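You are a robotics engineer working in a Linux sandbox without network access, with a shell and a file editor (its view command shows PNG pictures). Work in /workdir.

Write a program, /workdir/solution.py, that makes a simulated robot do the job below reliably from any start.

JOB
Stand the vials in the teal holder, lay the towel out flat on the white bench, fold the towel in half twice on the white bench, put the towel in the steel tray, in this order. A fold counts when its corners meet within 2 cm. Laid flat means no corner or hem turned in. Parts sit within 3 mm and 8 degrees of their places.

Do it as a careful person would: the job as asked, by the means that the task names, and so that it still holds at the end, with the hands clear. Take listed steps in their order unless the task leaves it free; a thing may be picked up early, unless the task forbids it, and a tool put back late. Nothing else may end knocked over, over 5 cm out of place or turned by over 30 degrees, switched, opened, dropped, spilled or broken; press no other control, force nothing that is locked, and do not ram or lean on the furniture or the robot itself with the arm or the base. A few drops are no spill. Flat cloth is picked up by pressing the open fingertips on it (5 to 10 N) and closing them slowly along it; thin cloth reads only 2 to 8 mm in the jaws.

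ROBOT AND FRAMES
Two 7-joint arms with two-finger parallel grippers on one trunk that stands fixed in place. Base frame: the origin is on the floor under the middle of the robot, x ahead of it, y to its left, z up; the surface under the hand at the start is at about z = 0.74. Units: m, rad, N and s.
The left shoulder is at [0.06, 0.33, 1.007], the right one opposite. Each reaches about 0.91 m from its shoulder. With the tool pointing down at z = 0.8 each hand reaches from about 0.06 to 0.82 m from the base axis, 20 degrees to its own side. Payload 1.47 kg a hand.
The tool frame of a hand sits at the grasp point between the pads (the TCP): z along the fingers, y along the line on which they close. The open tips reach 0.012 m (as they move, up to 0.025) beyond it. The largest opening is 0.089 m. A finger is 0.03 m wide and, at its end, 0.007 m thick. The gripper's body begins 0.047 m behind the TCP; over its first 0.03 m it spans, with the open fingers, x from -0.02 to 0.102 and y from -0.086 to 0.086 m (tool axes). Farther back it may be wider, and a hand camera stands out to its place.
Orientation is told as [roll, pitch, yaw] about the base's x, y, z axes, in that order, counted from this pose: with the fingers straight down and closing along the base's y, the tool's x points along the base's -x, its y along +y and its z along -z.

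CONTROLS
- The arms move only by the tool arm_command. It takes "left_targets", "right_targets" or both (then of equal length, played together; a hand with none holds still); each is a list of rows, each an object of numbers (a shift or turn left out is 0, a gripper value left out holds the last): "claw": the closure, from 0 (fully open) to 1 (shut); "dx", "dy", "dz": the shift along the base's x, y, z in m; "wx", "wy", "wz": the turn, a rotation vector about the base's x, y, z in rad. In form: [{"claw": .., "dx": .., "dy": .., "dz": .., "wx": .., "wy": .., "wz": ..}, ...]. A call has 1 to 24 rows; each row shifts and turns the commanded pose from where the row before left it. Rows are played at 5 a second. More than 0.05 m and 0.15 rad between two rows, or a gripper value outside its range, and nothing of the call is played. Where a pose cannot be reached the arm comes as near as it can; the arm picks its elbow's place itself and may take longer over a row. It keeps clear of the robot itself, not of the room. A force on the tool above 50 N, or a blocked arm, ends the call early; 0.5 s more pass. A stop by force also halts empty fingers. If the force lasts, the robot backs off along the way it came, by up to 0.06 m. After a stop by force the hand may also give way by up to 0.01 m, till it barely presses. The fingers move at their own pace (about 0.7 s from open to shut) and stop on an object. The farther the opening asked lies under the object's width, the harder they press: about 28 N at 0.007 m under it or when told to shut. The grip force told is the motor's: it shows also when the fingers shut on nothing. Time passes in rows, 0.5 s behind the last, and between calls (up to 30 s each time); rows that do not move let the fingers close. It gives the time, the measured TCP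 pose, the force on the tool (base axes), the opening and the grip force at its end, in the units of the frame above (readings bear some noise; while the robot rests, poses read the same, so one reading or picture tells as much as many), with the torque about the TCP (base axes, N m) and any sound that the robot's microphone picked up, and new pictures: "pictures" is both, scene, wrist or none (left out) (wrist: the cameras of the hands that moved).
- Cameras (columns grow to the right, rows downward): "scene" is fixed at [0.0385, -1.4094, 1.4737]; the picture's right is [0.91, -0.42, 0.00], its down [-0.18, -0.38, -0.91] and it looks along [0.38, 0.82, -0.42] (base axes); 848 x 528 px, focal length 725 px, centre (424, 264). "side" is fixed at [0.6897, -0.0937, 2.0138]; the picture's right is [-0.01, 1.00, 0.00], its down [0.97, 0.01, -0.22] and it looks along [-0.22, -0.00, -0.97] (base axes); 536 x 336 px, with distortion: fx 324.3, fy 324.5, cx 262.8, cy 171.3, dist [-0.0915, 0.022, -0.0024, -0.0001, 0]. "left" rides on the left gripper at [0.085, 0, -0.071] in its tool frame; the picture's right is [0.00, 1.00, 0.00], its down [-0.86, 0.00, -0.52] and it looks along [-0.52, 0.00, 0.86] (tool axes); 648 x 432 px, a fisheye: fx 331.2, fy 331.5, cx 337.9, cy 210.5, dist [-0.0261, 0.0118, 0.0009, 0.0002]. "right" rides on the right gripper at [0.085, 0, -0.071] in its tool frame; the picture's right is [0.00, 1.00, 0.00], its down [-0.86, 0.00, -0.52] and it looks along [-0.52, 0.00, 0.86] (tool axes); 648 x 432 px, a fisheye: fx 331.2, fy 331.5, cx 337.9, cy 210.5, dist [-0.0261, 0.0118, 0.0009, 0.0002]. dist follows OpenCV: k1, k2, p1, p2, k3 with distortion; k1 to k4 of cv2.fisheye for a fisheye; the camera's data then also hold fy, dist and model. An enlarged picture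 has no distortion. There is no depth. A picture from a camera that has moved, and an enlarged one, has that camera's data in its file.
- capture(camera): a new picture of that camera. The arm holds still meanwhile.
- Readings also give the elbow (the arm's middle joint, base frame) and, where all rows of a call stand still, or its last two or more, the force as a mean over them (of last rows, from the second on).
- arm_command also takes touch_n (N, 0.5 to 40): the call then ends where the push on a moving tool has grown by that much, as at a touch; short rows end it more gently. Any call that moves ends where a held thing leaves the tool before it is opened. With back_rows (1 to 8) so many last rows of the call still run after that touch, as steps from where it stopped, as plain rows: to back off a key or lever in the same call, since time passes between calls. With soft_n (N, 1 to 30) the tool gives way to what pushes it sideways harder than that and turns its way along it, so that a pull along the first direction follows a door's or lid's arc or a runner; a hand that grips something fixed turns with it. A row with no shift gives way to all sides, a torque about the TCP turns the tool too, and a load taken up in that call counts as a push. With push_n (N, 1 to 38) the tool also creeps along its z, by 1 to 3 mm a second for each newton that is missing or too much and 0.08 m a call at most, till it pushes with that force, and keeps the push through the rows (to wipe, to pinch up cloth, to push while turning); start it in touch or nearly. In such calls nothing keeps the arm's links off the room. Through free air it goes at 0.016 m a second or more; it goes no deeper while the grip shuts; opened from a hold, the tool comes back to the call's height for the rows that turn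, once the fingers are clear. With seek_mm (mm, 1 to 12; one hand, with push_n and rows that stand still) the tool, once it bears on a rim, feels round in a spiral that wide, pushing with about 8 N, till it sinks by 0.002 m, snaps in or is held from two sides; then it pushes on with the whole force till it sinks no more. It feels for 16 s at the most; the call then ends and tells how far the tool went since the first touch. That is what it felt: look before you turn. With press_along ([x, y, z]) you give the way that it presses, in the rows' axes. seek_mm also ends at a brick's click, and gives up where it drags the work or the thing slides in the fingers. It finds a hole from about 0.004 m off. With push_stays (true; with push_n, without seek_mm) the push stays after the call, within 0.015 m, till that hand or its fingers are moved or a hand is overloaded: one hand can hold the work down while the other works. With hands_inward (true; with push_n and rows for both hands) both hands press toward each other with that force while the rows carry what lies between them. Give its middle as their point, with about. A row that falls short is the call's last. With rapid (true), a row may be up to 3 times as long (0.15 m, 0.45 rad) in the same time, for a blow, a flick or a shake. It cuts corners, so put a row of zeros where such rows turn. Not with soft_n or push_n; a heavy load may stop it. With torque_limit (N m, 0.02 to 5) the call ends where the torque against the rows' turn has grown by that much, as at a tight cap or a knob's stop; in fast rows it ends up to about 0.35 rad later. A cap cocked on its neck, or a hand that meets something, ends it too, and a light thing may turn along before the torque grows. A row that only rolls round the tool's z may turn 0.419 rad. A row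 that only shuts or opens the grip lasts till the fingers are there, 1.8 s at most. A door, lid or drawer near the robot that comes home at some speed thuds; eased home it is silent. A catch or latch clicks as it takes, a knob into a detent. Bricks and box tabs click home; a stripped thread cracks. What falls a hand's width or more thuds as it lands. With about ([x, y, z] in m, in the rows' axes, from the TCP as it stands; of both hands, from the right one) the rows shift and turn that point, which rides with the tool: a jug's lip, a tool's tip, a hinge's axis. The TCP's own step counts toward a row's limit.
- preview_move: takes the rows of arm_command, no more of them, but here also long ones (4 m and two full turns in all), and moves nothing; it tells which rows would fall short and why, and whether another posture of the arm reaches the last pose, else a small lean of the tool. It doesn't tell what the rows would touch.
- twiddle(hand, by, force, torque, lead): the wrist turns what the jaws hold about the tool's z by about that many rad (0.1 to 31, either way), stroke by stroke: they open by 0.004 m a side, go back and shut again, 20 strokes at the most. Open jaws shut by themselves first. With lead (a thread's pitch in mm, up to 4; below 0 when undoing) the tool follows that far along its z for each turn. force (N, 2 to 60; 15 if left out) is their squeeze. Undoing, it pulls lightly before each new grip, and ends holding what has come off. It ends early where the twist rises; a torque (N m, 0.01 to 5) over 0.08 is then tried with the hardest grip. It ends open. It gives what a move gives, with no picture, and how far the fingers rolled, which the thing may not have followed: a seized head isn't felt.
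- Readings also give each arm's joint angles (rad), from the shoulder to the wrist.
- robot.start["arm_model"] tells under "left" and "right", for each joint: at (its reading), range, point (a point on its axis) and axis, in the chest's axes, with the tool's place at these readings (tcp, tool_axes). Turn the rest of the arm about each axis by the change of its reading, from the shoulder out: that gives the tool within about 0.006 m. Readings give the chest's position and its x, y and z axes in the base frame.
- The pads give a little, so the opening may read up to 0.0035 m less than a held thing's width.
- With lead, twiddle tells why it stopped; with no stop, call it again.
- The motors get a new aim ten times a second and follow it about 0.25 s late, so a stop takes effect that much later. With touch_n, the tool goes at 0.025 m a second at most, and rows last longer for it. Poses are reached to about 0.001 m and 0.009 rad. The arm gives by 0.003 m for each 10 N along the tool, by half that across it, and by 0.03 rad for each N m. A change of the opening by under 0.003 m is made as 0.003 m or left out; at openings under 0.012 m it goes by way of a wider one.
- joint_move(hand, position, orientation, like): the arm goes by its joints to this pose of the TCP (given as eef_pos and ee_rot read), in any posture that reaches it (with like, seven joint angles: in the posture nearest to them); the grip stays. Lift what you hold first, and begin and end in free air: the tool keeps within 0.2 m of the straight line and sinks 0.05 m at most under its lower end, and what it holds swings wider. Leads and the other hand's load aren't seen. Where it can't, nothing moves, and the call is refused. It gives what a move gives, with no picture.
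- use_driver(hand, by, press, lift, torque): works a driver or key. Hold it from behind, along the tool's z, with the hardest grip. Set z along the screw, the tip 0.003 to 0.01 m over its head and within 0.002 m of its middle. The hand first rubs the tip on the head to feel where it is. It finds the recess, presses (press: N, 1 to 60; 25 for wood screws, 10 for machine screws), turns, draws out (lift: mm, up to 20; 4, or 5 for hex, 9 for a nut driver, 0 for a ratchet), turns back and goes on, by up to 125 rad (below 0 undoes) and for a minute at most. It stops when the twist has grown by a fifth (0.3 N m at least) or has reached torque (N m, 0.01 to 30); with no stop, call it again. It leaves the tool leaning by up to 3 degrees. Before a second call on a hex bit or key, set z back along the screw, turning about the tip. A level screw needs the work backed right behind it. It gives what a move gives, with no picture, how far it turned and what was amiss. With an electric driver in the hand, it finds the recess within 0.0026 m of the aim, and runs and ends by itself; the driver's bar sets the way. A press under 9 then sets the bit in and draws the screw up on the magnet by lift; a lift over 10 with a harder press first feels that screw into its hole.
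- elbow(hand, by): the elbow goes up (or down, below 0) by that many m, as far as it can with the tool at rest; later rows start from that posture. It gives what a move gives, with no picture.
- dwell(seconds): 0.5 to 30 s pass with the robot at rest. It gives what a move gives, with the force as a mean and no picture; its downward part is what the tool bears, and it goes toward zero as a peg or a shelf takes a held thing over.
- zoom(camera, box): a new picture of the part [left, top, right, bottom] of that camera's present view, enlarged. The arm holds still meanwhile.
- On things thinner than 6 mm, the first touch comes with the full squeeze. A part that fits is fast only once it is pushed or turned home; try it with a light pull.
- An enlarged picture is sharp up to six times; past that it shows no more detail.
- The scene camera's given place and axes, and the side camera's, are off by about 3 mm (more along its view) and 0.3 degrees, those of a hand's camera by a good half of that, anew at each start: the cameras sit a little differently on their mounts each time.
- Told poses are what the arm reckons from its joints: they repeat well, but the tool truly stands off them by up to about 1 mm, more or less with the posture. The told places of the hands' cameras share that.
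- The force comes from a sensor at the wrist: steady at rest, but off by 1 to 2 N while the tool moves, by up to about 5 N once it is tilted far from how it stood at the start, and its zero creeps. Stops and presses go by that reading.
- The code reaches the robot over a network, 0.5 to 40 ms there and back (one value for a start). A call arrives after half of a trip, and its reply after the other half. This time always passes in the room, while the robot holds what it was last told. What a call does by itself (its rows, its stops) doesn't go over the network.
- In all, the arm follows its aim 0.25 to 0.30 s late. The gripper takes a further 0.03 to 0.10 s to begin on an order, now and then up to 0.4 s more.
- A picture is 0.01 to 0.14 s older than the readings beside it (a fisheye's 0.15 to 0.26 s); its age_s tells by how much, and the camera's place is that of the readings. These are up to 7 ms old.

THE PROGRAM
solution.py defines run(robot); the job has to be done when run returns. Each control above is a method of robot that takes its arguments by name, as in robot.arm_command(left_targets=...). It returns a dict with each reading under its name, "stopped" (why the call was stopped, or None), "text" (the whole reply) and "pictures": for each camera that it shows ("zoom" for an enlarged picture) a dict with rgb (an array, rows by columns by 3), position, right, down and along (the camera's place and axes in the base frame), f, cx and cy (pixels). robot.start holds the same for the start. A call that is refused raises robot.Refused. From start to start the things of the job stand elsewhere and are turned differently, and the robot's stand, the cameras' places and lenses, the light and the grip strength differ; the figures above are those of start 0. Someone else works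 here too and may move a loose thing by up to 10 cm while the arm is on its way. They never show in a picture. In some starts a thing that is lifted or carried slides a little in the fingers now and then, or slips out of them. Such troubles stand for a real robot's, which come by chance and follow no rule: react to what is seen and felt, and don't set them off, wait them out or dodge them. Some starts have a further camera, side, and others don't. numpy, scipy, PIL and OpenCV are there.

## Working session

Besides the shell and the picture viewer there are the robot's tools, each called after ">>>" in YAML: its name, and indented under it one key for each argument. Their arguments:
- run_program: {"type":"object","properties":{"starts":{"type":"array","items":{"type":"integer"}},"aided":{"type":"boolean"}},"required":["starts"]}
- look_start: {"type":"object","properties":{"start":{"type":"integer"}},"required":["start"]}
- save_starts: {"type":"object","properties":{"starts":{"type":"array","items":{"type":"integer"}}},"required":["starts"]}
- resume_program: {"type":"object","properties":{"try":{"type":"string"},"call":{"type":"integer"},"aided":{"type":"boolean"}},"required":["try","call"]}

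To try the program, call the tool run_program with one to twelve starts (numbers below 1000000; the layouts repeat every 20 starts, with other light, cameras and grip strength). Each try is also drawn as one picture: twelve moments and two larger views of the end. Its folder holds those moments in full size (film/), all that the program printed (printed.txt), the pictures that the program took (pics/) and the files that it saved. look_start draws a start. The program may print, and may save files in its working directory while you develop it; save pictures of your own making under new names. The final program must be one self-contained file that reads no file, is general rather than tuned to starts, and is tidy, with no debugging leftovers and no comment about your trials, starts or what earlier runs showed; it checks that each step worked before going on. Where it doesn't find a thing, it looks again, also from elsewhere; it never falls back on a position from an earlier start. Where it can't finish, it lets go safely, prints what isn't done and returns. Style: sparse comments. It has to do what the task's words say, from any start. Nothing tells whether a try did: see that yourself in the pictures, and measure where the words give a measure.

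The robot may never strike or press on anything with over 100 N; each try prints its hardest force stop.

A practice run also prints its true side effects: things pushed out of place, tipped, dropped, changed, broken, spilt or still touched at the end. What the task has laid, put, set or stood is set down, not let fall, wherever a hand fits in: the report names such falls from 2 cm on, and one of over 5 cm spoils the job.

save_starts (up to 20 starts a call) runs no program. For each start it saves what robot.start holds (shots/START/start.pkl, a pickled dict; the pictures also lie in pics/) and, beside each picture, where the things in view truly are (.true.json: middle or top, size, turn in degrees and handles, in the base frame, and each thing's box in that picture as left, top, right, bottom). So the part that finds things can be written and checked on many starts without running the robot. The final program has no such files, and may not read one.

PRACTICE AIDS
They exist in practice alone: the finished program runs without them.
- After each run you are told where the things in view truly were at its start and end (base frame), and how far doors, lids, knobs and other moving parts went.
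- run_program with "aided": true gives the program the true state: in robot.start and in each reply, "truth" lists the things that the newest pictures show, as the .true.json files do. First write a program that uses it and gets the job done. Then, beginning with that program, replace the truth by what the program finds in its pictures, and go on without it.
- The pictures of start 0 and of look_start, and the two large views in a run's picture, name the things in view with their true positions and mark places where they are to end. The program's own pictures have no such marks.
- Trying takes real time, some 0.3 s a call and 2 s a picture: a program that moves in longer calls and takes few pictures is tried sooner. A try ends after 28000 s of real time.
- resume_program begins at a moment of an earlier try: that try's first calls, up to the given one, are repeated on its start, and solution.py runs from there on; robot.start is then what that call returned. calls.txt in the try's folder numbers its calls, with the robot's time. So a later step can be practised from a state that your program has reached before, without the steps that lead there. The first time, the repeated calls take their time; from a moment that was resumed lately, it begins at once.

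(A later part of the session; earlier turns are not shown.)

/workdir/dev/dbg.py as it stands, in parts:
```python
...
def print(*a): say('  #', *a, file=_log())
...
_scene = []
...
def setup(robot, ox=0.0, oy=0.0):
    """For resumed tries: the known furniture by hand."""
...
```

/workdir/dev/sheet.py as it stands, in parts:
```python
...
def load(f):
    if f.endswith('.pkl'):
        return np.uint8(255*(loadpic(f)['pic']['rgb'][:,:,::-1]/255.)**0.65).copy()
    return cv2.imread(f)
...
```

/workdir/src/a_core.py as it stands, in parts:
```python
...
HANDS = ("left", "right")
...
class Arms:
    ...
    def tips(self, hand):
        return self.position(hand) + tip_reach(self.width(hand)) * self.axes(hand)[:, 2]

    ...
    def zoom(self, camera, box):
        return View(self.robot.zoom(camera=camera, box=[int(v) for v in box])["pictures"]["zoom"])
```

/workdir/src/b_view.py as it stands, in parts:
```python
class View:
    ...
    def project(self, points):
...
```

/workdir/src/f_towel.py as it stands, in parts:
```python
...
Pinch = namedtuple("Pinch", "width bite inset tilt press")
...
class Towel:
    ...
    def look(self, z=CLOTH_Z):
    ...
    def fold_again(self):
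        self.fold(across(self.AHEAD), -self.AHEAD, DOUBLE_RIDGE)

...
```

```bash
cd /workdir && cat src/f_towel.py; cat dev/dbg.py dev/build.sh dev/x2.py dev/main_towel.py dev/main.py dev/log.sh
```

```text
# width: the jaws' opening; bite: how much cloth they gather; tilt: lets the outer finger down to the bench
Pinch = namedtuple("Pinch", "width bite inset tilt press")
TIP = Pinch(0.04, 0.0, 0.017, 0.0, 6.5)
HEM = Pinch(0.03, 0.018, 0.013, 0.06, 7.0)
RIDGE = Pinch(0.04, None, 0.014, 0.0, 7.5)
DOUBLE_RIDGE = Pinch(0.064, None, 0.016, 0.0, 9.0)
PACK = Pinch(0.04, 0.032, 0.016, 0.14, 7.0)
Grip = namedtuple("Grip", "corner out outer pinch")


def grip_point(grip):
    pinch = grip.pinch
    return grip.corner - pinch.inset * grip.outer + (pinch.width / 2 - pinch.bite if pinch.bite else 0) * grip.out


def edge_grips(ends, out, pinch):
    """Grips for the two ends of an edge, given by hand."""
    axis = unit(ends["left"] - ends["right"])
    out = across(axis) * np.sign(across(axis) @ out)
    return {hand: Grip(ends[hand], out, SIDE[hand] * axis, pinch) for hand in HANDS}


def by_hand(a, b, key=lambda p: p[1]):
    return dict(zip(HANDS, sorted((a, b), key=key, reverse=True)))


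class Hold:
    """Poses for two hands that hold the towel between them, and turn it to lie along an axis."""

    def __init__(self, arms, axis):
        tips = [arms.tips(hand)[:2] for hand in HANDS]
        self.middle, self.apart = np.mean(tips, 0), norm(tips[0] - tips[1])
        self.heading = heading(tips[0] - tips[1])
        self.turn = wrap(heading(axis) - self.heading, np.pi)
        self.yaws = {}
        for hand in HANDS:
            first = arms.aim[hand].yaw
            last = min((yaw_for(hand, arms.tips(hand), s * axis) for s in (1, -1)), key=lambda y: abs(y - first - self.turn))
            self.yaws[hand] = first, last

    def poses(self, xy, z, turned=1.0, apart=None):
        poses = {}
        for hand, (first, last) in self.yaws.items():
            point = at(xy + SIDE[hand] * (apart or self.apart) / 2 * along(self.heading + turned * self.turn), z)
            poses[hand] = tips_at(point, first + turned * (last - first), lean_to_reach(hand, point))
        return poses

    def trailing(self, tail, way, length, z):
        """Lays a hanging length of cloth out from its tail, along a direction."""
        knots = ((-0.03, length + 0.012), (0.015, length - 0.012), (0.055, length - 0.04), (length - 0.022, 0.035), (length, 0.01))
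        return [self.poses(tail + shift * way, z + height) for shift, height in knots]


class Towel:
    AHEAD = along(0.0)

    def __init__(self, arms, bench):
        self.arms, self.bench = arms, bench
        self.clutter = find_clutter(bench.views)
        self.cloth = find_towel(bench.views)
        self.just_held = []

    def look(self, z=CLOTH_Z):
        near = self.cloth.box.centre if self.cloth else np.array([0.5, 0.0])
        for shift in (0.0, 0.0, 0.25, -0.25):
            self.look_at(near + [0.0, shift], z)
            if self.cloth and self.cloth.whole:
                return
            if self.cloth:
                near = self.cloth.box.centre
        if not self.cloth:
            raise Failed("the towel is nowhere to be seen")

    def look_at(self, xy, z=CLOTH_Z):
        poses = {}
        for hand in HANDS:
            side = np.array([0.0, SIDE[hand]])
            offset = np.array([max(xy[0], 0.36), np.clip(xy[1], -0.3, 0.3)]) + 0.15 * side - shoulder(hand)[:2]
            p = at(shoulder(hand)[:2] + min(norm(offset), 0.56) * unit(offset), LOOK_Z)
            poses[hand] = Pose(p, yaw_for(hand, p, side), UPRIGHT, 0.014)
        self.arms.park(poses)
        views = [self.arms.look(hand) for hand in HANDS]
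        self.cloth = c = find_towel(views, z)
        if c: print('cloth share %.3f whole %d ragged %.3f' % (c.share, c.whole, c.ragged), 'sides', c.sides.round(3), 'missing', c.missing.round(3), 'quad', c.quad.round(3).tolist())
        note(self)

    def clearance(self):
        """For each point of the plan, half the side of the largest free square round it."""
        blocked = self.clutter.copy()
        for box in (self.bench.tray, self.bench.holder, self.bench.rack):
            if box:
                blocked |= box.gap(PLAN) < 0
        return cv2.distanceTransform(np.uint8(~blocked), cv2.DIST_C, 3) * CELL

    def free_spot(self):
        score = 4 * np.minimum(self.clearance() - TOWEL / 2, 0.045) - np.linalg.norm(PLAN - [0.5, 0.0], axis=2)
        return PLAN.reshape(-1, 2)[score.argmax()]

    def holds(self, hand):
        return self.arms.width(hand) > 0.0007

    def choose_yaws(self, grips):
        """Yaws that keep the wrists in range and the cameras out of the other hand's way."""
        def cost(yaws):
            total, bodies = 0.0, []
            for (hand, grip), yaw in zip(grips.items(), yaws):
                total += abs(yaw - self.arms.aim[hand].yaw) + 20 * (abs(wrist_turn(hand, grip.corner, yaw) - np.pi) > 2.9)
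                bodies.append(grip_point(grip) - np.linspace(0, 0.06, 4)[:, None] * along(yaw))
            if len(bodies) == 2:
                total += 1000 * max(0.0, 0.115 - np.linalg.norm(bodies[0][:, None] - bodies[1], axis=2).min())
            return total

        options = [[yaw_for(hand, grip.corner, s * grip.outer) for s in (1, -1)] for hand, grip in grips.items()]
        return dict(zip(grips, min(itertools.product(*options), key=cost)))

    def take(self, grips, yaws=None):
        """Pinches the towel at these grips after a close look; gives the grips as taken, or None."""
        arms = self.arms
        yaws = yaws or self.choose_yaws(grips)

        def pose(hand, height):
            grip = grips[hand]
            point = at(grip_point(grip), BENCH_Z + height + (grip.pinch.width / 2 + 0.004) * grip.pinch.tilt)
            outward = grip.outer * np.sign(grip.outer @ along(azimuth(hand, point)))
            for angle in np.arange(0.0, 0.4, 0.03):
                lean = angle * outward - grip.pinch.tilt * grip.out
                if stretch(hand, tips_at(at(point, BENCH_Z), yaws[hand], lean)) < STRETCH_LIMIT:
                    break
            return tips_at(point + 0.01 * angle * UP, yaws[hand], lean, grip.pinch.width)

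        arms.roll(yaws)
        if not arms.go({hand: [pose(hand, 0.14), pose(hand, 0.085), pose(hand, 0.085)] for hand in grips}):
            return None
        grips = dict(grips)
        for hand, grip in grips.items():
            view = arms.look(hand)
            if grip.pinch is TIP:
                corner = find_tip(view, grip.corner, grip.outer)
            elif grip.pinch.bite:
                corner = find_corner(view, grip.corner, grip.out, grip.outer)
            else:
                corner = find_middle(view, grip.corner, grip.outer)
            print('take', hand, grip.corner, corner, round(yaws[hand], 2))
            if corner is None:
                return None
            grips[hand] = grip._replace(corner=corner)
        arms.sync(grips)
        if not arms.go({hand: [pose(hand, height) for height in (0.05, 0.02, 0.009, 0.004, -0.0007)] for hand in grips}):
            return None
        for _ in range(3):
            excess = {hand: arms.force(hand)[2] - grip.pinch.press for hand, grip in grips.items()}
            if max(map(abs, excess.values())) < 1.8:
                break
            arms.go({hand: arms.shifted(hand, excess[hand] * 0.0005 * UP) for hand in grips})
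        peek(self, 'pressed')
        arms.go({hand: [arms.shifted(hand, width=share * grip.pinch.width) for share in (0.65, 0.33, 0.0)]
                 for hand, grip in grips.items()})
        peek(self, 'closed')
        return grips

    def let_go(self, hands, width=0.045, sweep=(0.0, 0.0)):
        arms = self.arms
        peek(self, 'release')
        arms.go({hand: [arms.shifted(hand, width=width), arms.shifted(hand), arms.shifted(hand, 0.008 * UP),
                        arms.shifted(hand, at(sweep, 0.02)), arms.shifted(hand, at(sweep, 0.11))] for hand in hands})

    def is_flat(self):
        cloth = self.cloth
        return (cloth.share > 0.95 and abs(cloth.sides - TOWEL).max() < 0.012
                and cloth.missing.max() < 0.008 and cloth.ragged < 0.008)

    def spread(self):
        self.look()
        for _ in range(CYCLES):
            self.hang_and_lay(self.choose_grips())
            self.look_at(self.free_spot())
            if not (self.cloth and self.cloth.whole):
                self.look()
            if self.is_flat():
                return
        raise Failed("the towel would not lie flat")

    def choose_grips(self):
        """Two points of the outline that are likely to be corners of the towel, best the ends of one hem."""
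        cloth = self.cloth

        def is_hem(a, b):
            u, v = Box(a.p, unit(b.p - a.p), None).local(cloth.outline).T
            return abs(norm(a.p - b.p) - TOWEL + 0.015) < 0.03 and min(v.max(), -v.min()) < 0.025

        def merit(pair):
            a, b = pair
            blunt = sum(max(0.0, c.angle - 1.7) for c in pair)
            again = all(nearest(self.just_held, c.p, 0.06) is not None for c in pair)
            far = sum(max(0.0, norm(c.p - shoulder(h)[:2]) - 0.69) for h, c in by_hand(a, b, lambda c: c.p[1]).items())
            abreast = abs(unit(a.p - b.p)[1])
            return 1.5 * is_hem(a, b) + 4 * min(norm(a.p - b.p), 0.3) - 2 * blunt - 0.6 * again - 15 * far + 0.5 * abreast

        print('corners', [(c.p.round(3).tolist(), round(c.angle, 2)) for c in cloth.corners()])
        pairs = [pair for pair in itertools.combinations(cloth.corners(), 2) if norm(pair[0].p - pair[1].p) > 0.17]
        a, b = max(pairs, key=merit)
        print('pair', a, b, is_hem(a, b))
        if is_hem(a, b):
            return edge_grips(by_hand(a.p, b.p), a.p - cloth.outline.mean(0), HEM)
        return {hand: Grip(c.p, across(c.out), c.out, TIP) for hand, c in by_hand(a, b, lambda c: c.p[1]).items()}

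    def hang_and_lay(self, grips):
        """Hangs the towel between the hands, draws it taut and trails it out on the bench."""
        arms = self.arms
        grips = self.take(grips)
        if not grips:
            return
        spot = self.free_spot()
        print('spot', spot)
        span = (arms.tips("left") - arms.tips("right"))[:2]
        middle = (arms.tips("left") + arms.tips("right"))[:2] / 2
        turn = wrap(np.pi / 2 - heading(span))
        first = {hand: arms.aim[hand].yaw for hand in HANDS}
        last = {hand: SIDE[hand] * np.pi * (0.5 if SIDE[hand] * (first[hand] + turn) < np.pi else 1.5) for hand in HANDS}

        def pair(xy, height, apart, t=1.0):
            poses = {}
            for hand in HANDS:
                point = at(xy + SIDE[hand] * apart / 2 * along(heading(span) + t * turn), BENCH_Z + height)
                poses[hand] = tips_at(point, first[hand] + t * (last[hand] - first[hand]), lean_to_reach(hand, point))
            return poses

        top, start = TOWEL + 0.005, spot - (TOWEL / 2 + 0.03) * self.AHEAD
        self.play([pair(middle, 0.06, norm(span), 0.0), pair((middle + spot) / 2, 0.24, norm(span), 0.5),
                   pair(spot - 0.1 * self.AHEAD, top, norm(span)), pair(start, top, norm(span))], 0.035)
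        arms.go(pair(start, top, 0.43), step=0.003, touch_n=3.0)
        apart = norm(arms.tips("left") - arms.tips("right"))
        print('apart', apart, arms.force('left'), arms.force('right'), arms.width('left'), arms.width('right'))
        apart -= 0.002
        peek(self, 'hang')
        end = spot + (TOWEL / 2 - (0.02 if apart < TOWEL else 0.05)) * self.AHEAD
        if apart > TOWEL:
            room = self.clearance()
            shifts = np.linspace(-0.1, 0.1, 21)[:, None] * across(self.AHEAD)
            gaps = np.minimum(*(on_plan(room, end + shifts + s * apart / 2 * across(self.AHEAD)) for s in (1, -1)))
            end = end + shifts[np.argmax(np.minimum(gaps, 0.08) - 0.1 * abs(shifts[:, 1]))]
        self.play([pair(start + t * (end - start), height, apart) for t, height in ((0.4, 0.2), (0.8, 0.05), (0.93, 0.018), (1.0, 0.006))], 0.03)
        self.just_held = [arms.tips(hand)[:2] for hand in HANDS]
        self.let_go(HANDS)

    def play(self, steps, step, **options):
        return self.arms.go({hand: [poses[hand] for poses in steps] for hand in steps[0]}, step, **options)

    def lifted(self, grips):
        """Lifts the pinches a little; lays them back unless both hold."""
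        arms = self.arms
        arms.sync()
        arms.go({hand: arms.shifted(hand, 0.025 * UP) for hand in HANDS}, step=0.01)
        peek(self, 'lifted')
        if all(map(self.holds, HANDS)):
            return True
        arms.go({hand: arms.shifted(hand, -0.015 * UP) for hand in HANDS})
        self.let_go(HANDS)
        return False

    def fold(self, axis, way, pinch):
        """Lifts the towel by its middle line along an axis, so that the halves hang together, and lays it down."""
        arms, centre = self.arms, self.cloth.quad.mean(0)
        ends = {hand: np.mean(self.cloth.edge(SIDE[hand] * axis), 0) for hand in HANDS}
        grips = self.take(edge_grips(ends, way, pinch))
        if not grips or not self.lifted(grips):
            raise Failed('take')
        hold = Hold(arms, axis)
        length = TOWEL / 2 - pinch.width / 2
        self.play([hold.poses(hold.middle, BENCH_Z + length + 0.025, 0.0)], 0.02)
        peek(self, 'hang')
        self.play(hold.trailing(centre - TOWEL / 4 * way, way, length, BENCH_Z), 0.015)
        self.let_go(HANDS, 0.02)
        self.look_at(centre)

    def fold_once(self):
        side = 1.0 if self.cloth.box.centre[1] > -0.02 else -1.0
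        self.fold(side * self.AHEAD, side * across(self.AHEAD), RIDGE)

    def fold_again(self):
        self.fold(across(self.AHEAD), -self.AHEAD, DOUBLE_RIDGE)

    def stow(self):
        arms, tray = self.arms, self.bench.tray
        grips = self.take(edge_grips(by_hand(*self.cloth.edge(-self.AHEAD)), -self.AHEAD, PACK))
        if not grips or not self.lifted(grips):
            raise Failed('take')
        ahead = along(wrap(heading(tray.axis), np.pi / 2))
        hold = Hold(arms, across(ahead))
        length = TOWEL / 2 - PACK.bite
        top = TRAY_RIM_Z + length + 0.035
        self.play([hold.poses(hold.middle + 0.02 * self.AHEAD, BENCH_Z + 0.09, 0.0), hold.poses(hold.middle + 0.08 * self.AHEAD, top, 0.0),
                   hold.poses((hold.middle + tray.centre) / 2 + 0.04 * self.AHEAD, top, 0.5), hold.poses(tray.centre, top)], 0.025)
        peek(self, 'hang')
        self.play(hold.trailing(tray.centre + (TOWEL / 4 - 0.0) * ahead, -ahead, length, TRAY_FLOOR_Z), 0.015)
        self.let_go(HANDS, 0.025)
        self.look_at(tray.centre, TRAY_FLOOR_Z + 0.004)


import time as _time, json as _json
_L = []
def _log():
    if not _L: _L.append(open('log.txt', 'w', buffering=1))
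    return _L[0]
say = print
def print(*a): say('  #', *a, file=_log())
class Spy:
    def __init__(s, robot):
        s._r = robot; s.start = robot.start; s.Refused = robot.Refused; s.n = 0; s.truth = robot.start.get('truth'); s.t0 = _time.time()
        if 'left_eef_pos' not in s.start:
            s.start = dict(s.start, **{k: v for k, v in robot.dwell(seconds=0.5).items() if k != 'pictures'}); s.n = 1
        s.log = _log(); s.pic = 0
    def towel(s):
        for t in s.truth or []:
            if t['name'] == 'towel': return t
    def corners(s): return np.array(s.towel()['own_corners'])
    def __getattr__(s, name):
        f = getattr(s._r, name)
        def g(**kw):
            t = _time.time(); r = f(**kw); s.n += 1
            if r.get('truth'): s.truth = r['truth']
            line = '%d %s %.0fs' % (s.n, name, _time.time() - t)
            if 'clock' in r:
                line += ' t=%.1f' % r['clock']
                for h in HANDS:
                    if h + '_targets' in kw or name != 'arm_command':
                        line += ' %s n%d %s r%s F%s w%.4f j7 %.2f' % (h[0].upper(), len(kw.get(h + '_targets', [])), r[h + '_eef_pos'], [round(v, 2) for v in r[h + '_ee_rot']], r[h + '_force'], r[h + '_grip_width'], r[h + '_joint angles'][6])
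                line += ' ' + str({k: v for k, v in kw.items() if 'targets' not in k} or '')
                extra = [l for l in r['text'].split('\n') if not l.startswith(('left_', 'right_', 'chest', 'clock', 'left joints', 'right joints', 'stops so far'))]
                if extra: line += ' !! ' + ' | '.join(extra)[:300]
            else:
                line += ' ' + str({k: v for k, v in kw.items() if 'targets' not in k})
                if name == 'preview_move': line += r['text'][:400]
            for c, p in (r.get('pictures') or {}).items():
                import pickle
                q = dict(p); q['png'] = cv2.imencode('.png', q.pop('rgb'))[1]
                pickle.dump(dict(pic=q, truth=r.get('truth')), open('p%03d_%s.pkl' % (s.n, c), 'wb'))
                tw = [t for t in r.get('truth') or [] if t['name'] == 'towel']
                if tw: line += ' %s open %s top %s' % (tw[0]['own_corners'], tw[0]['lies_open'], tw[0]['top_z'])
            s.log.write(line.replace(', ', ',') + '\n')
            return r
        return g

CYCLES = 4; SWEEP = 0.0; PEEK = ()
def note(t):
    tw = t.arms.robot.towel()
    if tw:
        c = np.array(tw['own_corners']); d = [norm(c[i] - c[j]) for i in range(4) for j in range(i)]
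        print('  TRUE n%d open %.2f top %.3f' % (t.arms.robot.n, tw['lies_open'], tw['top_z']), tw['own_corners'], 'd', (np.sort(d) * 1000).round().astype(int).tolist())
_scene = []
def peek(t, what):
    if what not in PEEK: return
    a = t.arms
    if what == 'hang':
        if not _scene: _scene.append(View(a.robot.start['pictures']['scene']) if 'scene' in (a.robot.start.get('pictures') or {}) else a.look('scene'))
        v = _scene[0]; p = (a.tips('left') + a.tips('right')) / 2; p[2] = (p[2] + .74) / 2
        u = v.project(p); k = 0.25 * v.focal[0] / norm(p - v.origin)
        try: a.zoom('scene', [max(0, u[0] - 1.2 * k), max(0, u[1] - k), min(v.level.shape[1], u[0] + 1.2 * k), min(v.level.shape[0], u[1] + k)])
        except a.robot.Refused: pass
    else:
        for h in HANDS: a.zoom(h, [338 - 150, 255 - 150, 338 + 150, 255 + 50])
    print('  peek', what, a.robot.n, [a.width(h) for h in HANDS]); note(t)

def setup(robot, ox=0.0, oy=0.0):
    """For resumed tries: the known furniture by hand."""
    np.set_printoptions(precision=4, suppress=True, legacy='1.25')
    r = Spy(robot); a = Arms(r); b = Bench(a); o = np.array([ox, oy])
    b.holder = Box(o + [.284, -.415], along(np.pi / 2), HOLDER_HALF); b.tray = Box(o + [.427, -.415], along(0), np.full(2, TRAY_HALF)); b.rack = Box(o + [.261, .195], along(np.pi / 2), RACK_HALF)
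    t = Towel.__new__(Towel); t.arms = a; t.bench = b; t.cloth = None; t.just_held = []
    t.clutter = Box(o + [.543, -.105], along(0), np.array([.334, .489])).gap(PLAN) > 0
    return r, a, b, t
#!/bin/bash
# build.sh [main file]  -> solution.py with the logging wrapper
cd /workdir; cat src/[a-y]_*.py dev/dbg.py ${1:-dev/main.py} > solution.py; python3 -c "import solution"

def run(robot):
    global PEEK
    PEEK = ('hang', 'lifted', 'release', 'closed')
    r, a, b, t = setup(robot)
    t.look()
    c = np.array([0.68, 0.172]); y = a.aim['left'].yaw
    a.go({'left': [tips_at(at(c + [dx, 0], z), y, UPRIGHT, 0.0) for dx, z in ((-0.02, .80), (-0.02, .76), (-0.02, .752), (-0.01, .749), (0.0, .746), (0.004, .742), (0.004, .7395), (0.004, .7395))]})
    a.zoom('left', [188, 105, 488, 305]); note(t)
    t.look()
    try:
        t.fold_once(); t.fold_again(); t.stow()
    except Failed as e: print('FAILED', e)

def run(robot):
    global PEEK
    PEEK = ('hang', 'lifted', 'release')
    np.set_printoptions(precision=4, suppress=True, legacy='1.25')
    r = Spy(robot); a = Arms(r); b = Bench(a)
    try:
        v = Vials(a, b); v.take_stock()
        t = Towel(a, b)
        try: t.spread()
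        except Failed as e:
            print('FAILED', e)
            if t.cloth.share < 0.88: raise
        print('== fold1'); t.fold_once()
        print('== fold2'); t.fold_again()
        print('== stow'); t.stow()
    except Failed as e:
        print('FAILED', e)
    print('real', _time.time() - r.t0)

def run(robot):
    np.set_printoptions(precision=4, suppress=True)
    r = Spy(robot); a = Arms(r); b = Bench(a)
    try:
        Vials(a, b).run()
    except Failed as e:
        print('FAILED', e)
    print('real', _time.time() - r.t0)
#!/bin/bash
# log.sh pattern dirs...
p="$1"; shift
for d in "$@"; do echo "--- $d"; sed 's/ r\[[^]]*\]//g; s/ j7 [-0-9.]*//g; s/arm_command//; s/} \[\[0.*/}/; s/  */ /g' $d/log.txt | grep -E "$p" | cut -c1-${W:-220}; done
```

```bash
cd /workdir && ls runs; ls runs/019_start0 | head -80; dev/log.sh '#' runs/019_start0; cat dev/story.py dev/lib.py dev/sheet.py
```

```text
002_start0
003_start16
004_start16
005_start16
006_start16
007_start16
008_start16
009_start11
010_start11
011_start16
012_start16
013_start16
014_start16
015_start19
016_start0
016_start1
016_start19
016_start2
017_start0
017_start1
017_start11
017_start16
017_start19
017_start4
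018_start0
019_start0
calls.txt
film
film.png
log.txt
p002_left.pkl
p003_right.pkl
p005_zoom.pkl
p008_left.pkl
p009_right.pkl
p012_left.pkl
p013_right.pkl
p017_zoom.pkl
p018_zoom.pkl
p020_zoom.pkl
p021_zoom.pkl
p023_scene.pkl
p024_zoom.pkl
p027_zoom.pkl
p028_zoom.pkl
p031_left.pkl
p032_right.pkl
p034_left.pkl
p035_right.pkl
p039_zoom.pkl
p040_zoom.pkl
p042_zoom.pkl
p043_zoom.pkl
p045_zoom.pkl
p048_zoom.pkl
p049_zoom.pkl
p052_left.pkl
p053_right.pkl
p055_left.pkl
p056_right.pkl
p060_zoom.pkl
p061_zoom.pkl
p063_zoom.pkl
p064_zoom.pkl
p067_zoom.pkl
p070_zoom.pkl
p071_zoom.pkl
p074_left.pkl
p075_right.pkl
pics
printed.txt
solution.py
--- runs/019_start0
 # cloth share 0.987 whole 1 ragged 0.004 sides [0.354 0.354 0.359 0.357] missing [0.003 0. 0.007 0.004] quad [[0.314, -0.155], [0.667, -0.177], [0.692, 0.177], [0.333, 0.201]]
 # TRUE n3 open 1.00 top 0.756 [[0.669, -0.177, 0.741], [0.315, -0.156, 0.741], [0.337, 0.2, 0.741], [0.68, 0.179, 0.756]] d [344, 355, 356, 357, 496, 502]
 # TRUE n5 open 1.00 top 0.745 [[0.669, -0.177, 0.741], [0.315, -0.156, 0.741], [0.337, 0.2, 0.741], [0.695, 0.178, 0.741]] d [355, 356, 357, 359, 502, 506]
 # cloth share 0.991 whole 1 ragged 0.003 sides [0.352 0.355 0.363 0.356] missing [0.002 0.001 0.003 0.003] quad [[0.315, -0.155], [0.666, -0.177], [0.696, 0.177], [0.333, 0.201]]
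 # TRUE n9 open 1.00 top 0.751 [[0.669, -0.177, 0.741], [0.315, -0.156, 0.741], [0.337, 0.2, 0.741], [0.69, 0.179, 0.75]] d [354, 355, 357, 357, 502, 503]
 # middle [0.0024999999999999953, -0.004500000000000004] -0.003500000000000003
 # take left [0.6807 0.0001] [0.6774 0.0038] 3.08
 # middle [0.0024999999999999953, -0.0030000000000000027] -0.0010000000000000009
 # take right [0.324 0.0229] [0.3248 0.0201] -3.21
 # peek closed 18 [0.0035, 0.0029]
 # TRUE n18 open 0.91 top 0.756 [[0.673, -0.16, 0.741], [0.316, -0.138, 0.741], [0.337, 0.185, 0.741], [0.691, 0.162, 0.75]] d [323, 324, 355, 358, 480, 482]
 # peek lifted 21 [0.0024, 0.0029]
 # TRUE n21 open 0.90 top 0.776 [[0.674, -0.157, 0.741], [0.318, -0.14, 0.741], [0.334, 0.18, 0.741], [0.686, 0.164, 0.751]] d [320, 321, 353, 356, 477, 479]
 # peek hang 24 [0.0024, 0.0029]
 # TRUE n24 open 0.08 top 0.936 [[0.681, -0.002, 0.758], [0.327, 0.028, 0.757], [0.326, 0.037, 0.757], [0.678, 0.02, 0.758]] d [9, 22, 351, 352, 355, 357]
 # peek release 28 [0.0024, 0.0029]
 # TRUE n28 open 0.50 top 0.761 [[0.684, -0.081, 0.742], [0.327, -0.085, 0.742], [0.325, -0.082, 0.741], [0.684, -0.078, 0.741]] d [3, 4, 357, 357, 359, 359]
 # cloth share 0.498 whole 1 ragged 0.002 sides [0.361 0.177 0.357 0.179] missing [0.003 0.003 0.003 0.002] quad [[0.683, 0.098], [0.322, 0.091], [0.327, -0.086], [0.684, -0.081]]
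 # TRUE n32 open 0.51 top 0.751 [[0.684, -0.081, 0.742], [0.327, -0.085, 0.742], [0.326, -0.082, 0.741], [0.684, -0.078, 0.741]] d [3, 3, 357, 357, 358, 358]
 # middle [0.004499999999999997, 0.008] 0.0
 # take left [0.5025 0.0947] [0.5043 0.0947] 4.73
 # middle [0.0024999999999999953, 0.0005000000000000004] -0.0005000000000000004
 # take right [ 0.5053 -0.0836] [ 0.5063 -0.0831] -4.7
 # peek closed 40 [0.0072, 0.0045]
 # TRUE n40 open 0.43 top 0.771 [[0.656, -0.084, 0.742], [0.362, -0.087, 0.742], [0.361, -0.084, 0.741], [0.658, -0.08, 0.741]] d [3, 5, 294, 295, 296, 297]
 # peek lifted 43 [0.0072, 0.004]
 # TRUE n43 open 0.43 top 0.785 [[0.654, -0.082, 0.743], [0.359, -0.084, 0.742], [0.357, -0.081, 0.741], [0.657, -0.078, 0.741]] d [4, 5, 295, 297, 298, 300]
 # peek hang 45 [0.0072, 0.004]
 # TRUE n45 open 0.07 top 0.934 [[0.527, -0.084, 0.761], [0.498, -0.08, 0.759], [0.504, -0.066, 0.742], [0.504, -0.071, 0.749]] d [9, 15, 23, 29, 29, 35]
 # peek release 49 [0.0072, 0.004]
 # TRUE n49 open 0.23 top 0.775 [[0.591, -0.084, 0.761], [0.583, -0.081, 0.746], [0.582, -0.064, 0.741], [0.596, -0.071, 0.748]] d [17, 17, 17, 18, 19, 30]
 # cloth share 0.246 whole 1 ragged 0.002 sides [0.175 0.18 0.18 0.178] missing [0.01 0.004 0.008 0.006] quad [[0.595, 0.099], [0.42, 0.097], [0.418, -0.083], [0.598, -0.08]]
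 # TRUE n53 open 0.26 top 0.767 [[0.591, -0.082, 0.762], [0.583, -0.079, 0.745], [0.584, -0.063, 0.741], [0.597, -0.07, 0.748]] d [16, 17, 17, 19, 19, 29]
 # take left [0.4195 0.0965] [0.42 0.0975] 4.7
 # take right [ 0.4182 -0.0832] [ 0.4207 -0.0822] -4.72
 # peek closed 61 [0.0045, 0.004]
 # TRUE n61 open 0.23 top 0.769 [[0.578, -0.086, 0.743], [0.573, -0.082, 0.742], [0.593, -0.065, 0.741], [0.591, -0.072, 0.742]] d [6, 7, 19, 21, 26, 26]
 # peek lifted 64 [0.004, 0.0035]
 # TRUE n64 open 0.24 top 0.789 [[0.576, -0.082, 0.743], [0.571, -0.079, 0.742], [0.59, -0.061, 0.741], [0.588, -0.068, 0.742]] d [6, 7, 18, 20, 25, 26]
 # peek hang 67 [0.004, 0.0035]
 # TRUE n67 open 0.06 top 0.984 [[0.432, -0.496, 0.813], [0.426, -0.506, 0.81], [0.417, -0.483, 0.796], [0.424, -0.478, 0.8]] d [9, 12, 24, 26, 28, 30]
 # peek release 71 [0.004, 0.0035]
 # TRUE n71 open 0.23 top 0.777 [[0.517, -0.504, 0.745], [0.5, -0.509, 0.745], [0.528, -0.485, 0.745], [0.53, -0.485, 0.746]] d [2, 18, 22, 23, 37, 38]
 # cloth share 0.256 whole 1 ragged 0.003 sides [0.185 0.188 0.188 0.168] missing [0.004 0.007 0.017 0.003] quad [[0.35, -0.317], [0.346, -0.502], [0.534, -0.505], [0.518, -0.318]]
 # TRUE n75 open 0.26 top 0.772 [[0.52, -0.499, 0.745], [0.505, -0.506, 0.745], [0.531, -0.481, 0.745], [0.533, -0.482, 0.746]] d [2, 17, 21, 21, 36, 37]
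# story.py run-dirs : one row per run of plan-view mosaics at each two-camera look, with true corners
exec(open('/workdir/dev/lib.py').read())
import re, os
def plan_image(vs, centre=(0.53, 0.0), half=(0.3, 0.36), cell=0.003):
    g = grid(np.array(centre), along(0.0), half, cell); tot = 0; w = 1e-9
    for v in vs:
        c = v.sample(np.dstack([v.rgb, v.clear]), g, CLOTH_Z); n = (((g - v.origin[:2]) ** 2).sum(2) + 0.05) ** -8 * (c[..., 3] > 0.99)
        tot = tot + c[..., :3] * n[..., None]; w = w + n
    im = np.uint8(np.clip(255 * (tot / w[..., None] / 255) ** 0.75, 0, 255))[:, :, ::-1].copy()
    for t in vs[-1].truth or []:
        if t['name'] == 'towel':
            for i, p in enumerate(t['own_corners']):
                q = np.rint((p[:2] - g[0, 0]) / cell).astype(int); cv2.circle(im, (q[1], q[0]), 2, [(0,0,255),(255,0,0),(0,255,255),(255,0,255)][i], -1)
    return im
def looks(d):
    fs = sorted(glob.glob(d + '/p*_left.pkl')); out = []
    for f in fs:
        n = int(re.search(r'p(\d+)_left', f).group(1)); g = '%s/p%03d_right.pkl' % (d, n + 1)
        if os.path.exists(g) and pickle.load(open(f, 'rb'))['pic']['position'][2] > 1.1: out.append((n, f, g))
    return out
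if __name__ == '__main__':
    skip = int(os.environ.get('SKIP', 1)); cols = int(os.environ.get('COLS', 8)); ims = []; names = []
    for d in sys.argv[1:]:
        L = looks(d)[skip:][:int(os.environ.get('MAX', 99))]
        for n, f, g in L:
            vs = [lv(f), lv(g)]; c = find_towel(vs)
            ims.append(plan_image(vs, c.box.centre if c else (0.5, 0), (0.24, 0.28), 0.56 / (1920 // cols))); names.append(d.split('start')[-1] + ':%d' % (n + 1))
        while len(ims) % cols and not os.environ.get('PACK'): ims.append(np.zeros((9, 90, 3), np.uint8)); names.append('')
    sheet('/workdir/view/s.png', ims, cols, 1920 // cols, names)
import sys, glob, pickle
sys.path.insert(0, '/workdir/dev')
from sheet import loadpic, sheet
for _f in sorted(glob.glob('/workdir/src/*.py')):
    exec(compile(open(_f).read(), _f, 'exec'))
def lv(f):
    d = loadpic(f); v = View(d['pic']); v.rgb = d['pic']['rgb']; v.truth = d.get('truth'); return v
def maskim(v):
    im = v.rgb[:, :, ::-1].copy() // 2
    for m, c in ((v.grey, (160, 160, 160)), (~v.clear, (0, 0, 90)), (v.green, (0, 255, 0)), (v.teal, (255, 255, 0)), (v.purple, (255, 0, 255))):
        im[m] = c
    return im
import sys, cv2, pickle, numpy as np
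def loadpic(f):
    d=pickle.load(open(f,'rb'))
    if 'png' in d['pic']: d['pic']['rgb']=cv2.imdecode(d['pic'].pop('png'),1)
    return d
def load(f):
    if f.endswith('.pkl'):
        return np.uint8(255*(loadpic(f)['pic']['rgb'][:,:,::-1]/255.)**0.65).copy()
    return cv2.imread(f)
def sheet(out, ims, cols=3, w=560, names=None):
    cells=[]
    for i,im in enumerate(ims):
        s=w/im.shape[1]; im=cv2.resize(im,None,fx=s,fy=s,interpolation=cv2.INTER_AREA)[:, :w]
        if names: cv2.putText(im,names[i],(4,16),0,0.5,(0,0,255),1)
        cells.append(im)
    rows=[]
    for i in range(0,len(cells),cols):
        cs=cells[i:i+cols]; h=max(c.shape[0] for c in cs)
        row=np.zeros((h,w*cols,3),np.uint8)
        for j,c in enumerate(cs): row[:c.shape[0],j*w:j*w+c.shape[1]]=c
        rows.append(row)
    cv2.imwrite(out,np.vstack(rows))
if __name__=='__main__':
    cols=int(sys.argv[1]); w=int(sys.argv[2]); fs=sys.argv[3:]
    sheet('/workdir/view/s.png',[load(f) for f in fs],cols,w,[f.split('/')[-1][:-4] for f in fs])
```

```bash
cd /workdir && python3 -c "
import json
d=json.load(open('shots/0/pics/000_scene.true.json')) if False else None
" ; ls shots | head -30; ls shots/0 shots/0/pics; cat shots/0/pics/*scene.true.json | head -c 3000
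```

```text
0
1
10
11
12
13
14
15
16
17
18
19
2
3
4
5
6
7
8
9
shots/0:
pics
start.pkl

shots/0/pics:
000_left.json
000_left.png
000_left.true.json
000_right.json
000_right.png
000_right.true.json
000_scene.json
000_scene.png
000_scene.true.json
000_side.json
000_side.png
000_side.true.json
{"time_s": 0.0, "things": [{"name": "spore vial", "centre": [0.261, 0.24, 0.774], "size": [0.014, 0.014, 0.06], "yaw": -90.0, "tilt": 0, "foot_top_z": [0.744, 0.804], "box": [217, 237, 224, 256]}, {"name": "spore vial", "centre": [0.261, 0.195, 0.774], "size": [0.014, 0.014, 0.06], "yaw": -90.0, "tilt": 0, "foot_top_z": [0.744, 0.804], "box": [220, 243, 228, 263]}, {"name": "spore vial", "centre": [0.261, 0.15, 0.774], "size": [0.014, 0.014, 0.06], "yaw": -90.0, "tilt": 0, "foot_top_z": [0.744, 0.804], "box": [224, 250, 232, 271]}, {"name": "towel", "centre": [0.473, 0.19, 0.761], "corners": [[0.605, 0.195, 0.753], [0.496, 0.336, 0.741], [0.395, 0.191, 0.762], [0.423, 0.067, 0.75]], "top_z": 0.813, "own_corners": [[0.473, 0.168, 0.741], [0.423, 0.067, 0.75], [0.546, 0.221, 0.741], [0.496, 0.336, 0.741]], "lies_open": 0.24, "box": [282, 222, 364, 274]}, {"name": "white bench", "top": [0.543, -0.105, 0.74], "size": [0.978, 0.668], "yaw": -90.0}, {"name": "tray", "top": [0.427, -0.415, 0.744], "size": [0.244, 0.244], "yaw": -90.0}, {"name": "steel tray", "centre": [0.409, -0.415, 0.76], "size": [0.25, 0.286, 0.04], "yaw": -90.0, "tilt": 0, "foot_top_z": [0.74, 0.78], "box": [289, 322, 485, 446]}]}
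```

```bash
cd /workdir && python3 dev/sheet.py 4 480 runs/019_start0/p0{39,40,42,43,45,48,49,52}_*.pkl runs/019_start0/p0{60,61,67,75}_*.pkl
```

```text
(no output)
```

View /workdir/view/s.png

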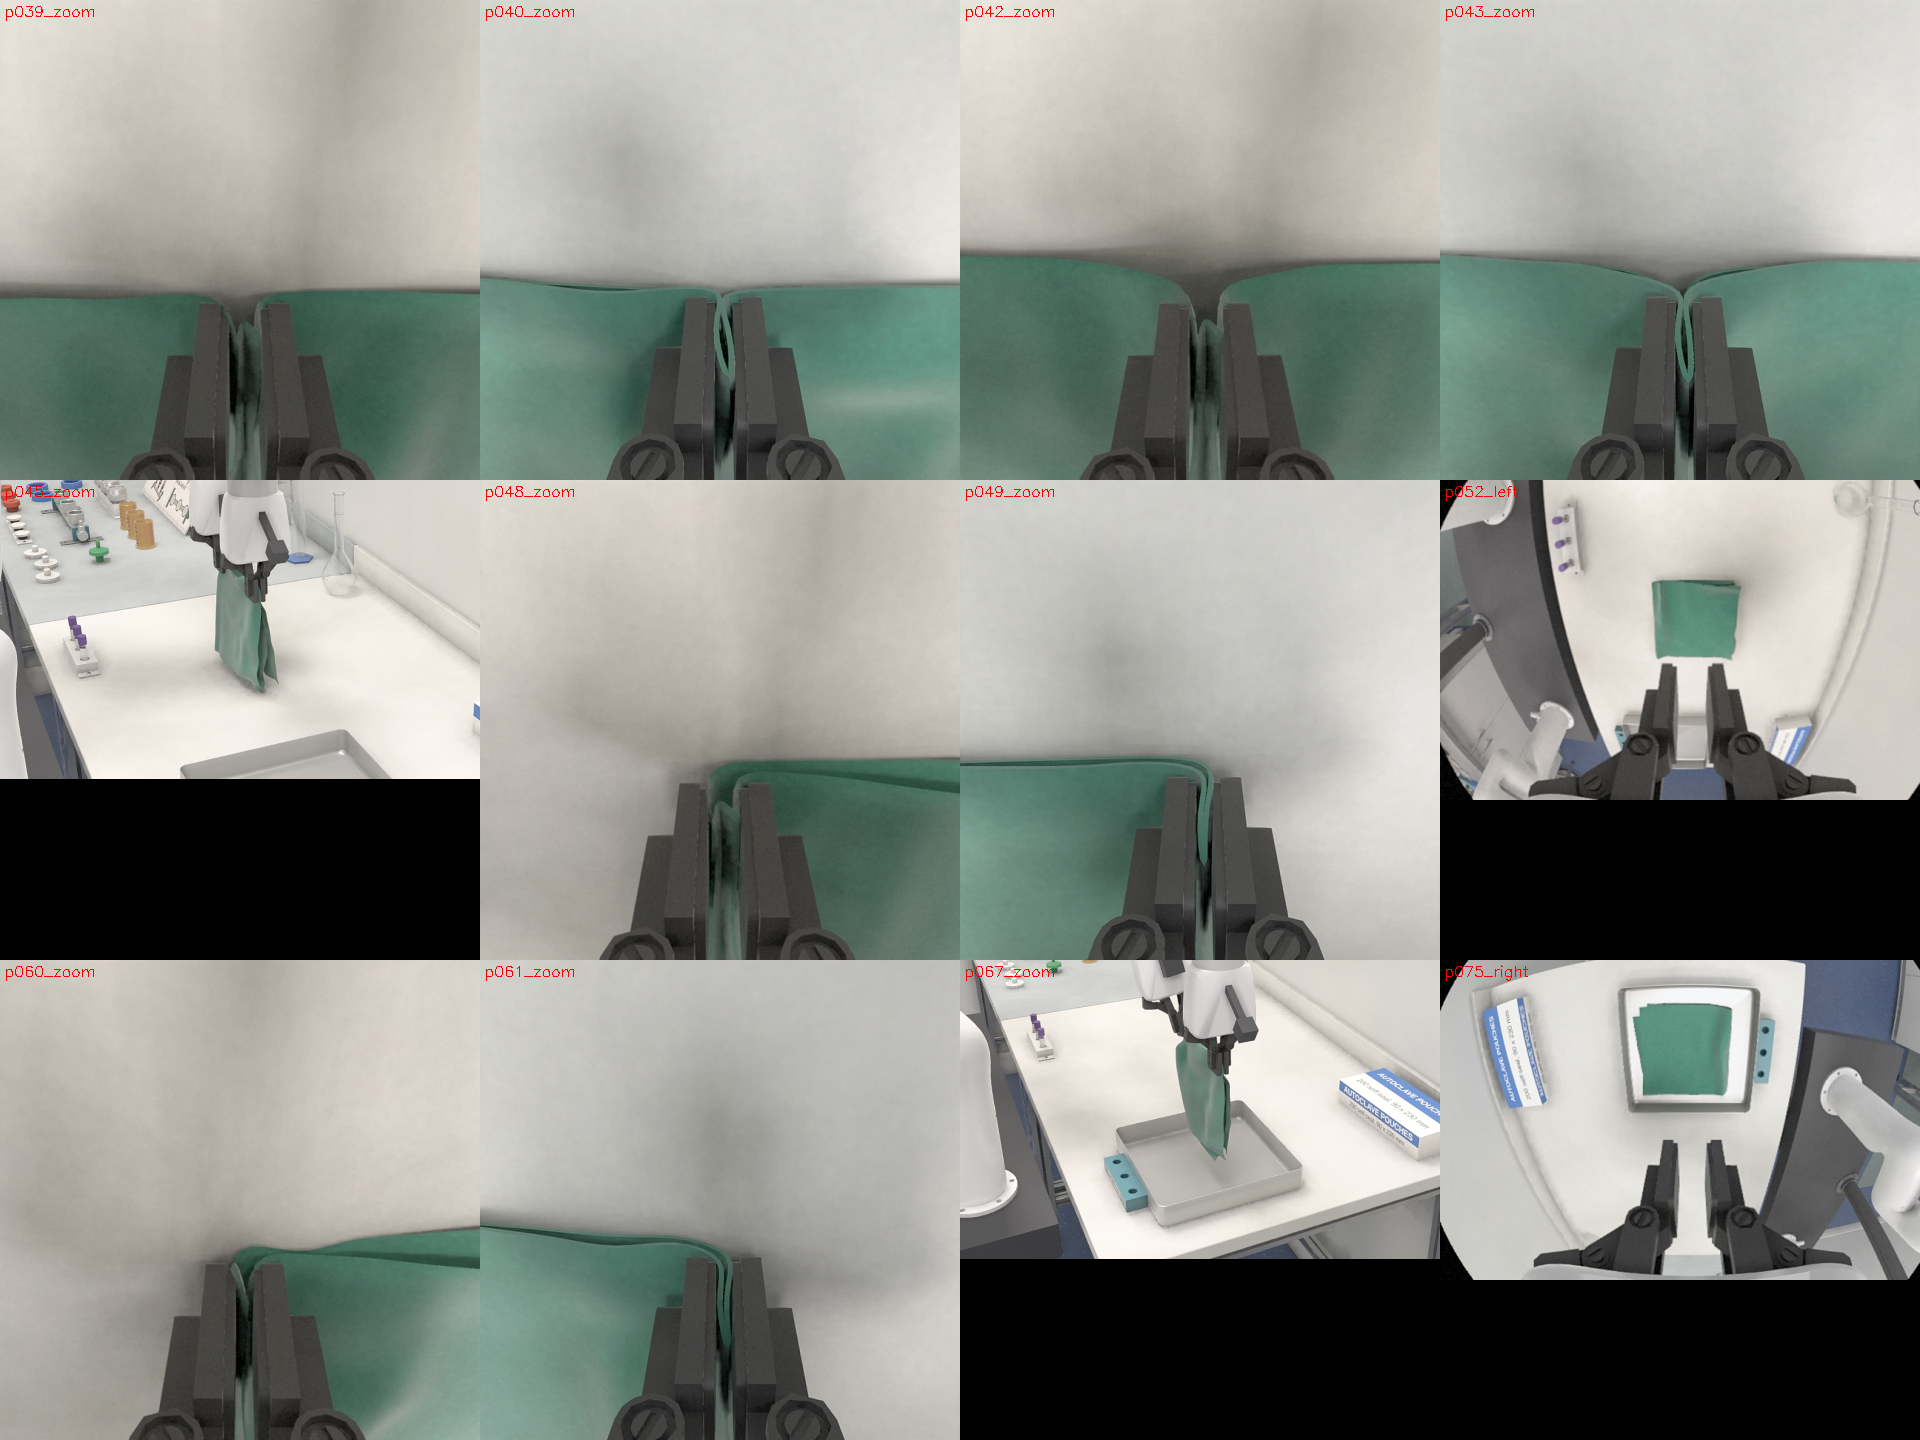

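```bash
cd /workdir && W=260 dev/log.sh '^(3[3-9]|4[0-9]|5[7-9]|6[0-9]) ' runs/019_start0 | grep -v zoom
python3 - <<'E'
s=open('/workdir/dev/dbg.py').read()
s=s.replace('''    else:
        for h in HANDS: a.zoom(h,''','''    if 'end' in PEEK:
        if not _scene: _scene.append(a.look('scene'))
        u = _scene[0].project(a.tips('right') - [0, 0, 0.005]); a.zoom('scene', [u[0] - 24, u[1] - 24, u[0] + 24, u[1] + 24])
        a.zoom('right', [338 - 60, 255 - 70, 338 + 60, 255 + 50])
    elif what != 'hang':
        for h in HANDS: a.zoom(h,''')
open('/workdir/dev/dbg.py','w').write(s)
E
cat > dev/x2.py <<'E'

def run(robot):
    global PEEK, DOUBLE_RIDGE
    PEEK = ('hang', 'lifted', 'release', 'closed', 'end')
    DOUBLE_RIDGE = Pinch(0.064, None, 0.022, 0.0, 9.0)
    r, a, b, t = setup(robot)
    t.look()
    try:
        t.fold_again()
    except Failed as e: print('FAILED', e)
E
dev/build.sh dev/x2.py
```

```text
--- runs/019_start0
33 2s t=140.8 L n9 [0.5025,0.0796,0.8424] F[-0.2,0.0,0.3] w0.0637 R n9 [0.5031,-0.0703,0.8424] F[-0.3,0.4,0.1] w0.0637 
34 capture 2s {'camera': 'left'}
35 capture 1s {'camera': 'right'}
36 4s t=142.5 L n5 [0.5055,0.0788,0.762] F[-1.3,0.6,6.5] w0.0643 R n5 [0.5067,-0.0668,0.763] F[-0.5,-0.6,4.9] w0.0640 
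37 4s t=143.3 L n1 [0.5057,0.0787,0.7619] F[-1.4,1.1,8.3] w0.0643 R n1 [0.5076,-0.0662,0.7628] F[-1.4,-0.6,8.8] w0.0643 
38 50s t=150.4 L n3 [0.508,0.0767,0.7666] F[-1.4,0.1,15.0] w0.0072 R n3 [0.5094,-0.064,0.7673] F[-0.5,0.4,14.9] w0.0045 
41 11s t=151.9 L n3 [0.5043,0.0786,0.7826] F[0.0,-1.3,0.2] w0.0072 R n3 [0.5057,-0.0669,0.7824] F[-0.1,1.3,-0.3] w0.0040 
44 18s t=154.2 L n8 [0.5,0.0793,0.9319] F[-0.2,-3.8,-0.2] w0.0072 R n8 [0.5028,-0.0681,0.9321] F[-0.2,4.1,-0.1] w0.0040 
46 42s t=159.7 L n24 [0.4571,0.0794,0.7875] F[0.3,-3.8,0.5] w0.0072 R n24 [0.4592,-0.0681,0.7876] F[0.1,3.9,0.0] w0.0045 
47 10s t=161.2 L n2 [0.443,0.0795,0.7718] F[0.5,-3.1,1.4] w0.0072 R n2 [0.4447,-0.0678,0.7731] F[0.6,3.2,2.7] w0.0040 
57 4s t=170.5 L n5 [0.4282,0.0812,0.7673] F[0.2,-0.4,2.6] w0.0403 R n5 [0.4294,-0.0662,0.7675] F[0.3,1.3,1.6] w0.0400 
58 3s t=171.2 L n1 [0.4283,0.0812,0.767] F[-1.4,1.2,7.3] w0.0408 R n1 [0.4296,-0.0662,0.7673] F[-1.2,-0.7,6.8] w0.0403 
59 33s t=174.6 L n3 [0.4301,0.0795,0.7669] F[1.4,-1.9,5.4] w0.0045 R n3 [0.4301,-0.0646,0.7679] F[-1.0,1.8,7.5] w0.0040 
62 10s t=176.0 L n3 [0.4288,0.0812,0.7886] F[-0.3,-2.1,0.1] w0.0040 R n3 [0.4292,-0.0662,0.7886] F[-0.3,2.4,-0.2] w0.0035 
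65 34s t=181.6 L n24 [0.4368,-0.2655,0.9835] F[0.3,-5.0,0.2] w0.0040 R n24 [0.4388,-0.4194,0.9841] F[0.2,5.2,-0.1] w0.0035 
66 8s t=182.7 L n3 [0.4215,-0.3329,0.9831] F[0.2,-5.6,0.2] w0.0040 R n3 [0.425,-0.4889,0.9843] F[0.5,5.6,0.1] w0.0035 
68 41s t=188.3 L n24 [0.3885,-0.3372,0.8023] F[0.2,-4.3,0.4] w0.0040 R n24 [0.3894,-0.4905,0.8006] F[0.3,4.6,-0.3] w0.0035 
69 9s t=189.4 L n3 [0.3674,-0.3383,0.7787] F[0.3,-4.4,2.4] w0.0040 R n3 [0.3674,-0.4905,0.7765] F[-0.5,4.0,1.7] w0.0035 
```

>>> resume_program:
  try: "019_start0"
  call: 82
  aided: true

```text
start 0: the program ran to its end; ended at 167 s after 27 calls; force stops 0; side effects: none; picture: runs/020_start0/film.png
truly, at the start (base frame, m): spore vial middle [0.261, 0.24, 0.774], turned -90.0 degrees; spore vial middle [0.261, 0.195, 0.774], turned -90.0 degrees; spore vial middle [0.261, 0.15, 0.774], turned -90.0 degrees; towel middle [0.473, 0.19, 0.761], its own corners [[0.473, 0.168, 0.741], [0.423, 0.067, 0.75], [0.546, 0.221, 0.741], [0.496, 0.336, 0.741]], 24% lying open; white bench top [0.543, -0.105, 0.74], turned -90.0 degrees; tray top [0.427, -0.415, 0.744], turned -90.0 degrees; steel tray middle [0.409, -0.415, 0.76], turned -90.0 degrees
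truly, at the end (base frame, m): spore vial middle [0.261, 0.24, 0.774], turned -90.0 degrees; spore vial middle [0.261, 0.195, 0.774], turned -90.0 degrees; spore vial middle [0.261, 0.15, 0.774], turned -90.0 degrees; towel middle [0.509, 0.009, 0.745], its own corners [[0.59, -0.081, 0.766], [0.583, -0.08, 0.746], [0.582, -0.064, 0.741], [0.594, -0.069, 0.751]], 26% lying open; white bench top [0.543, -0.105, 0.74], turned -90.0 degrees; tray top [0.427, -0.415, 0.744], turned -90.0 degrees
```

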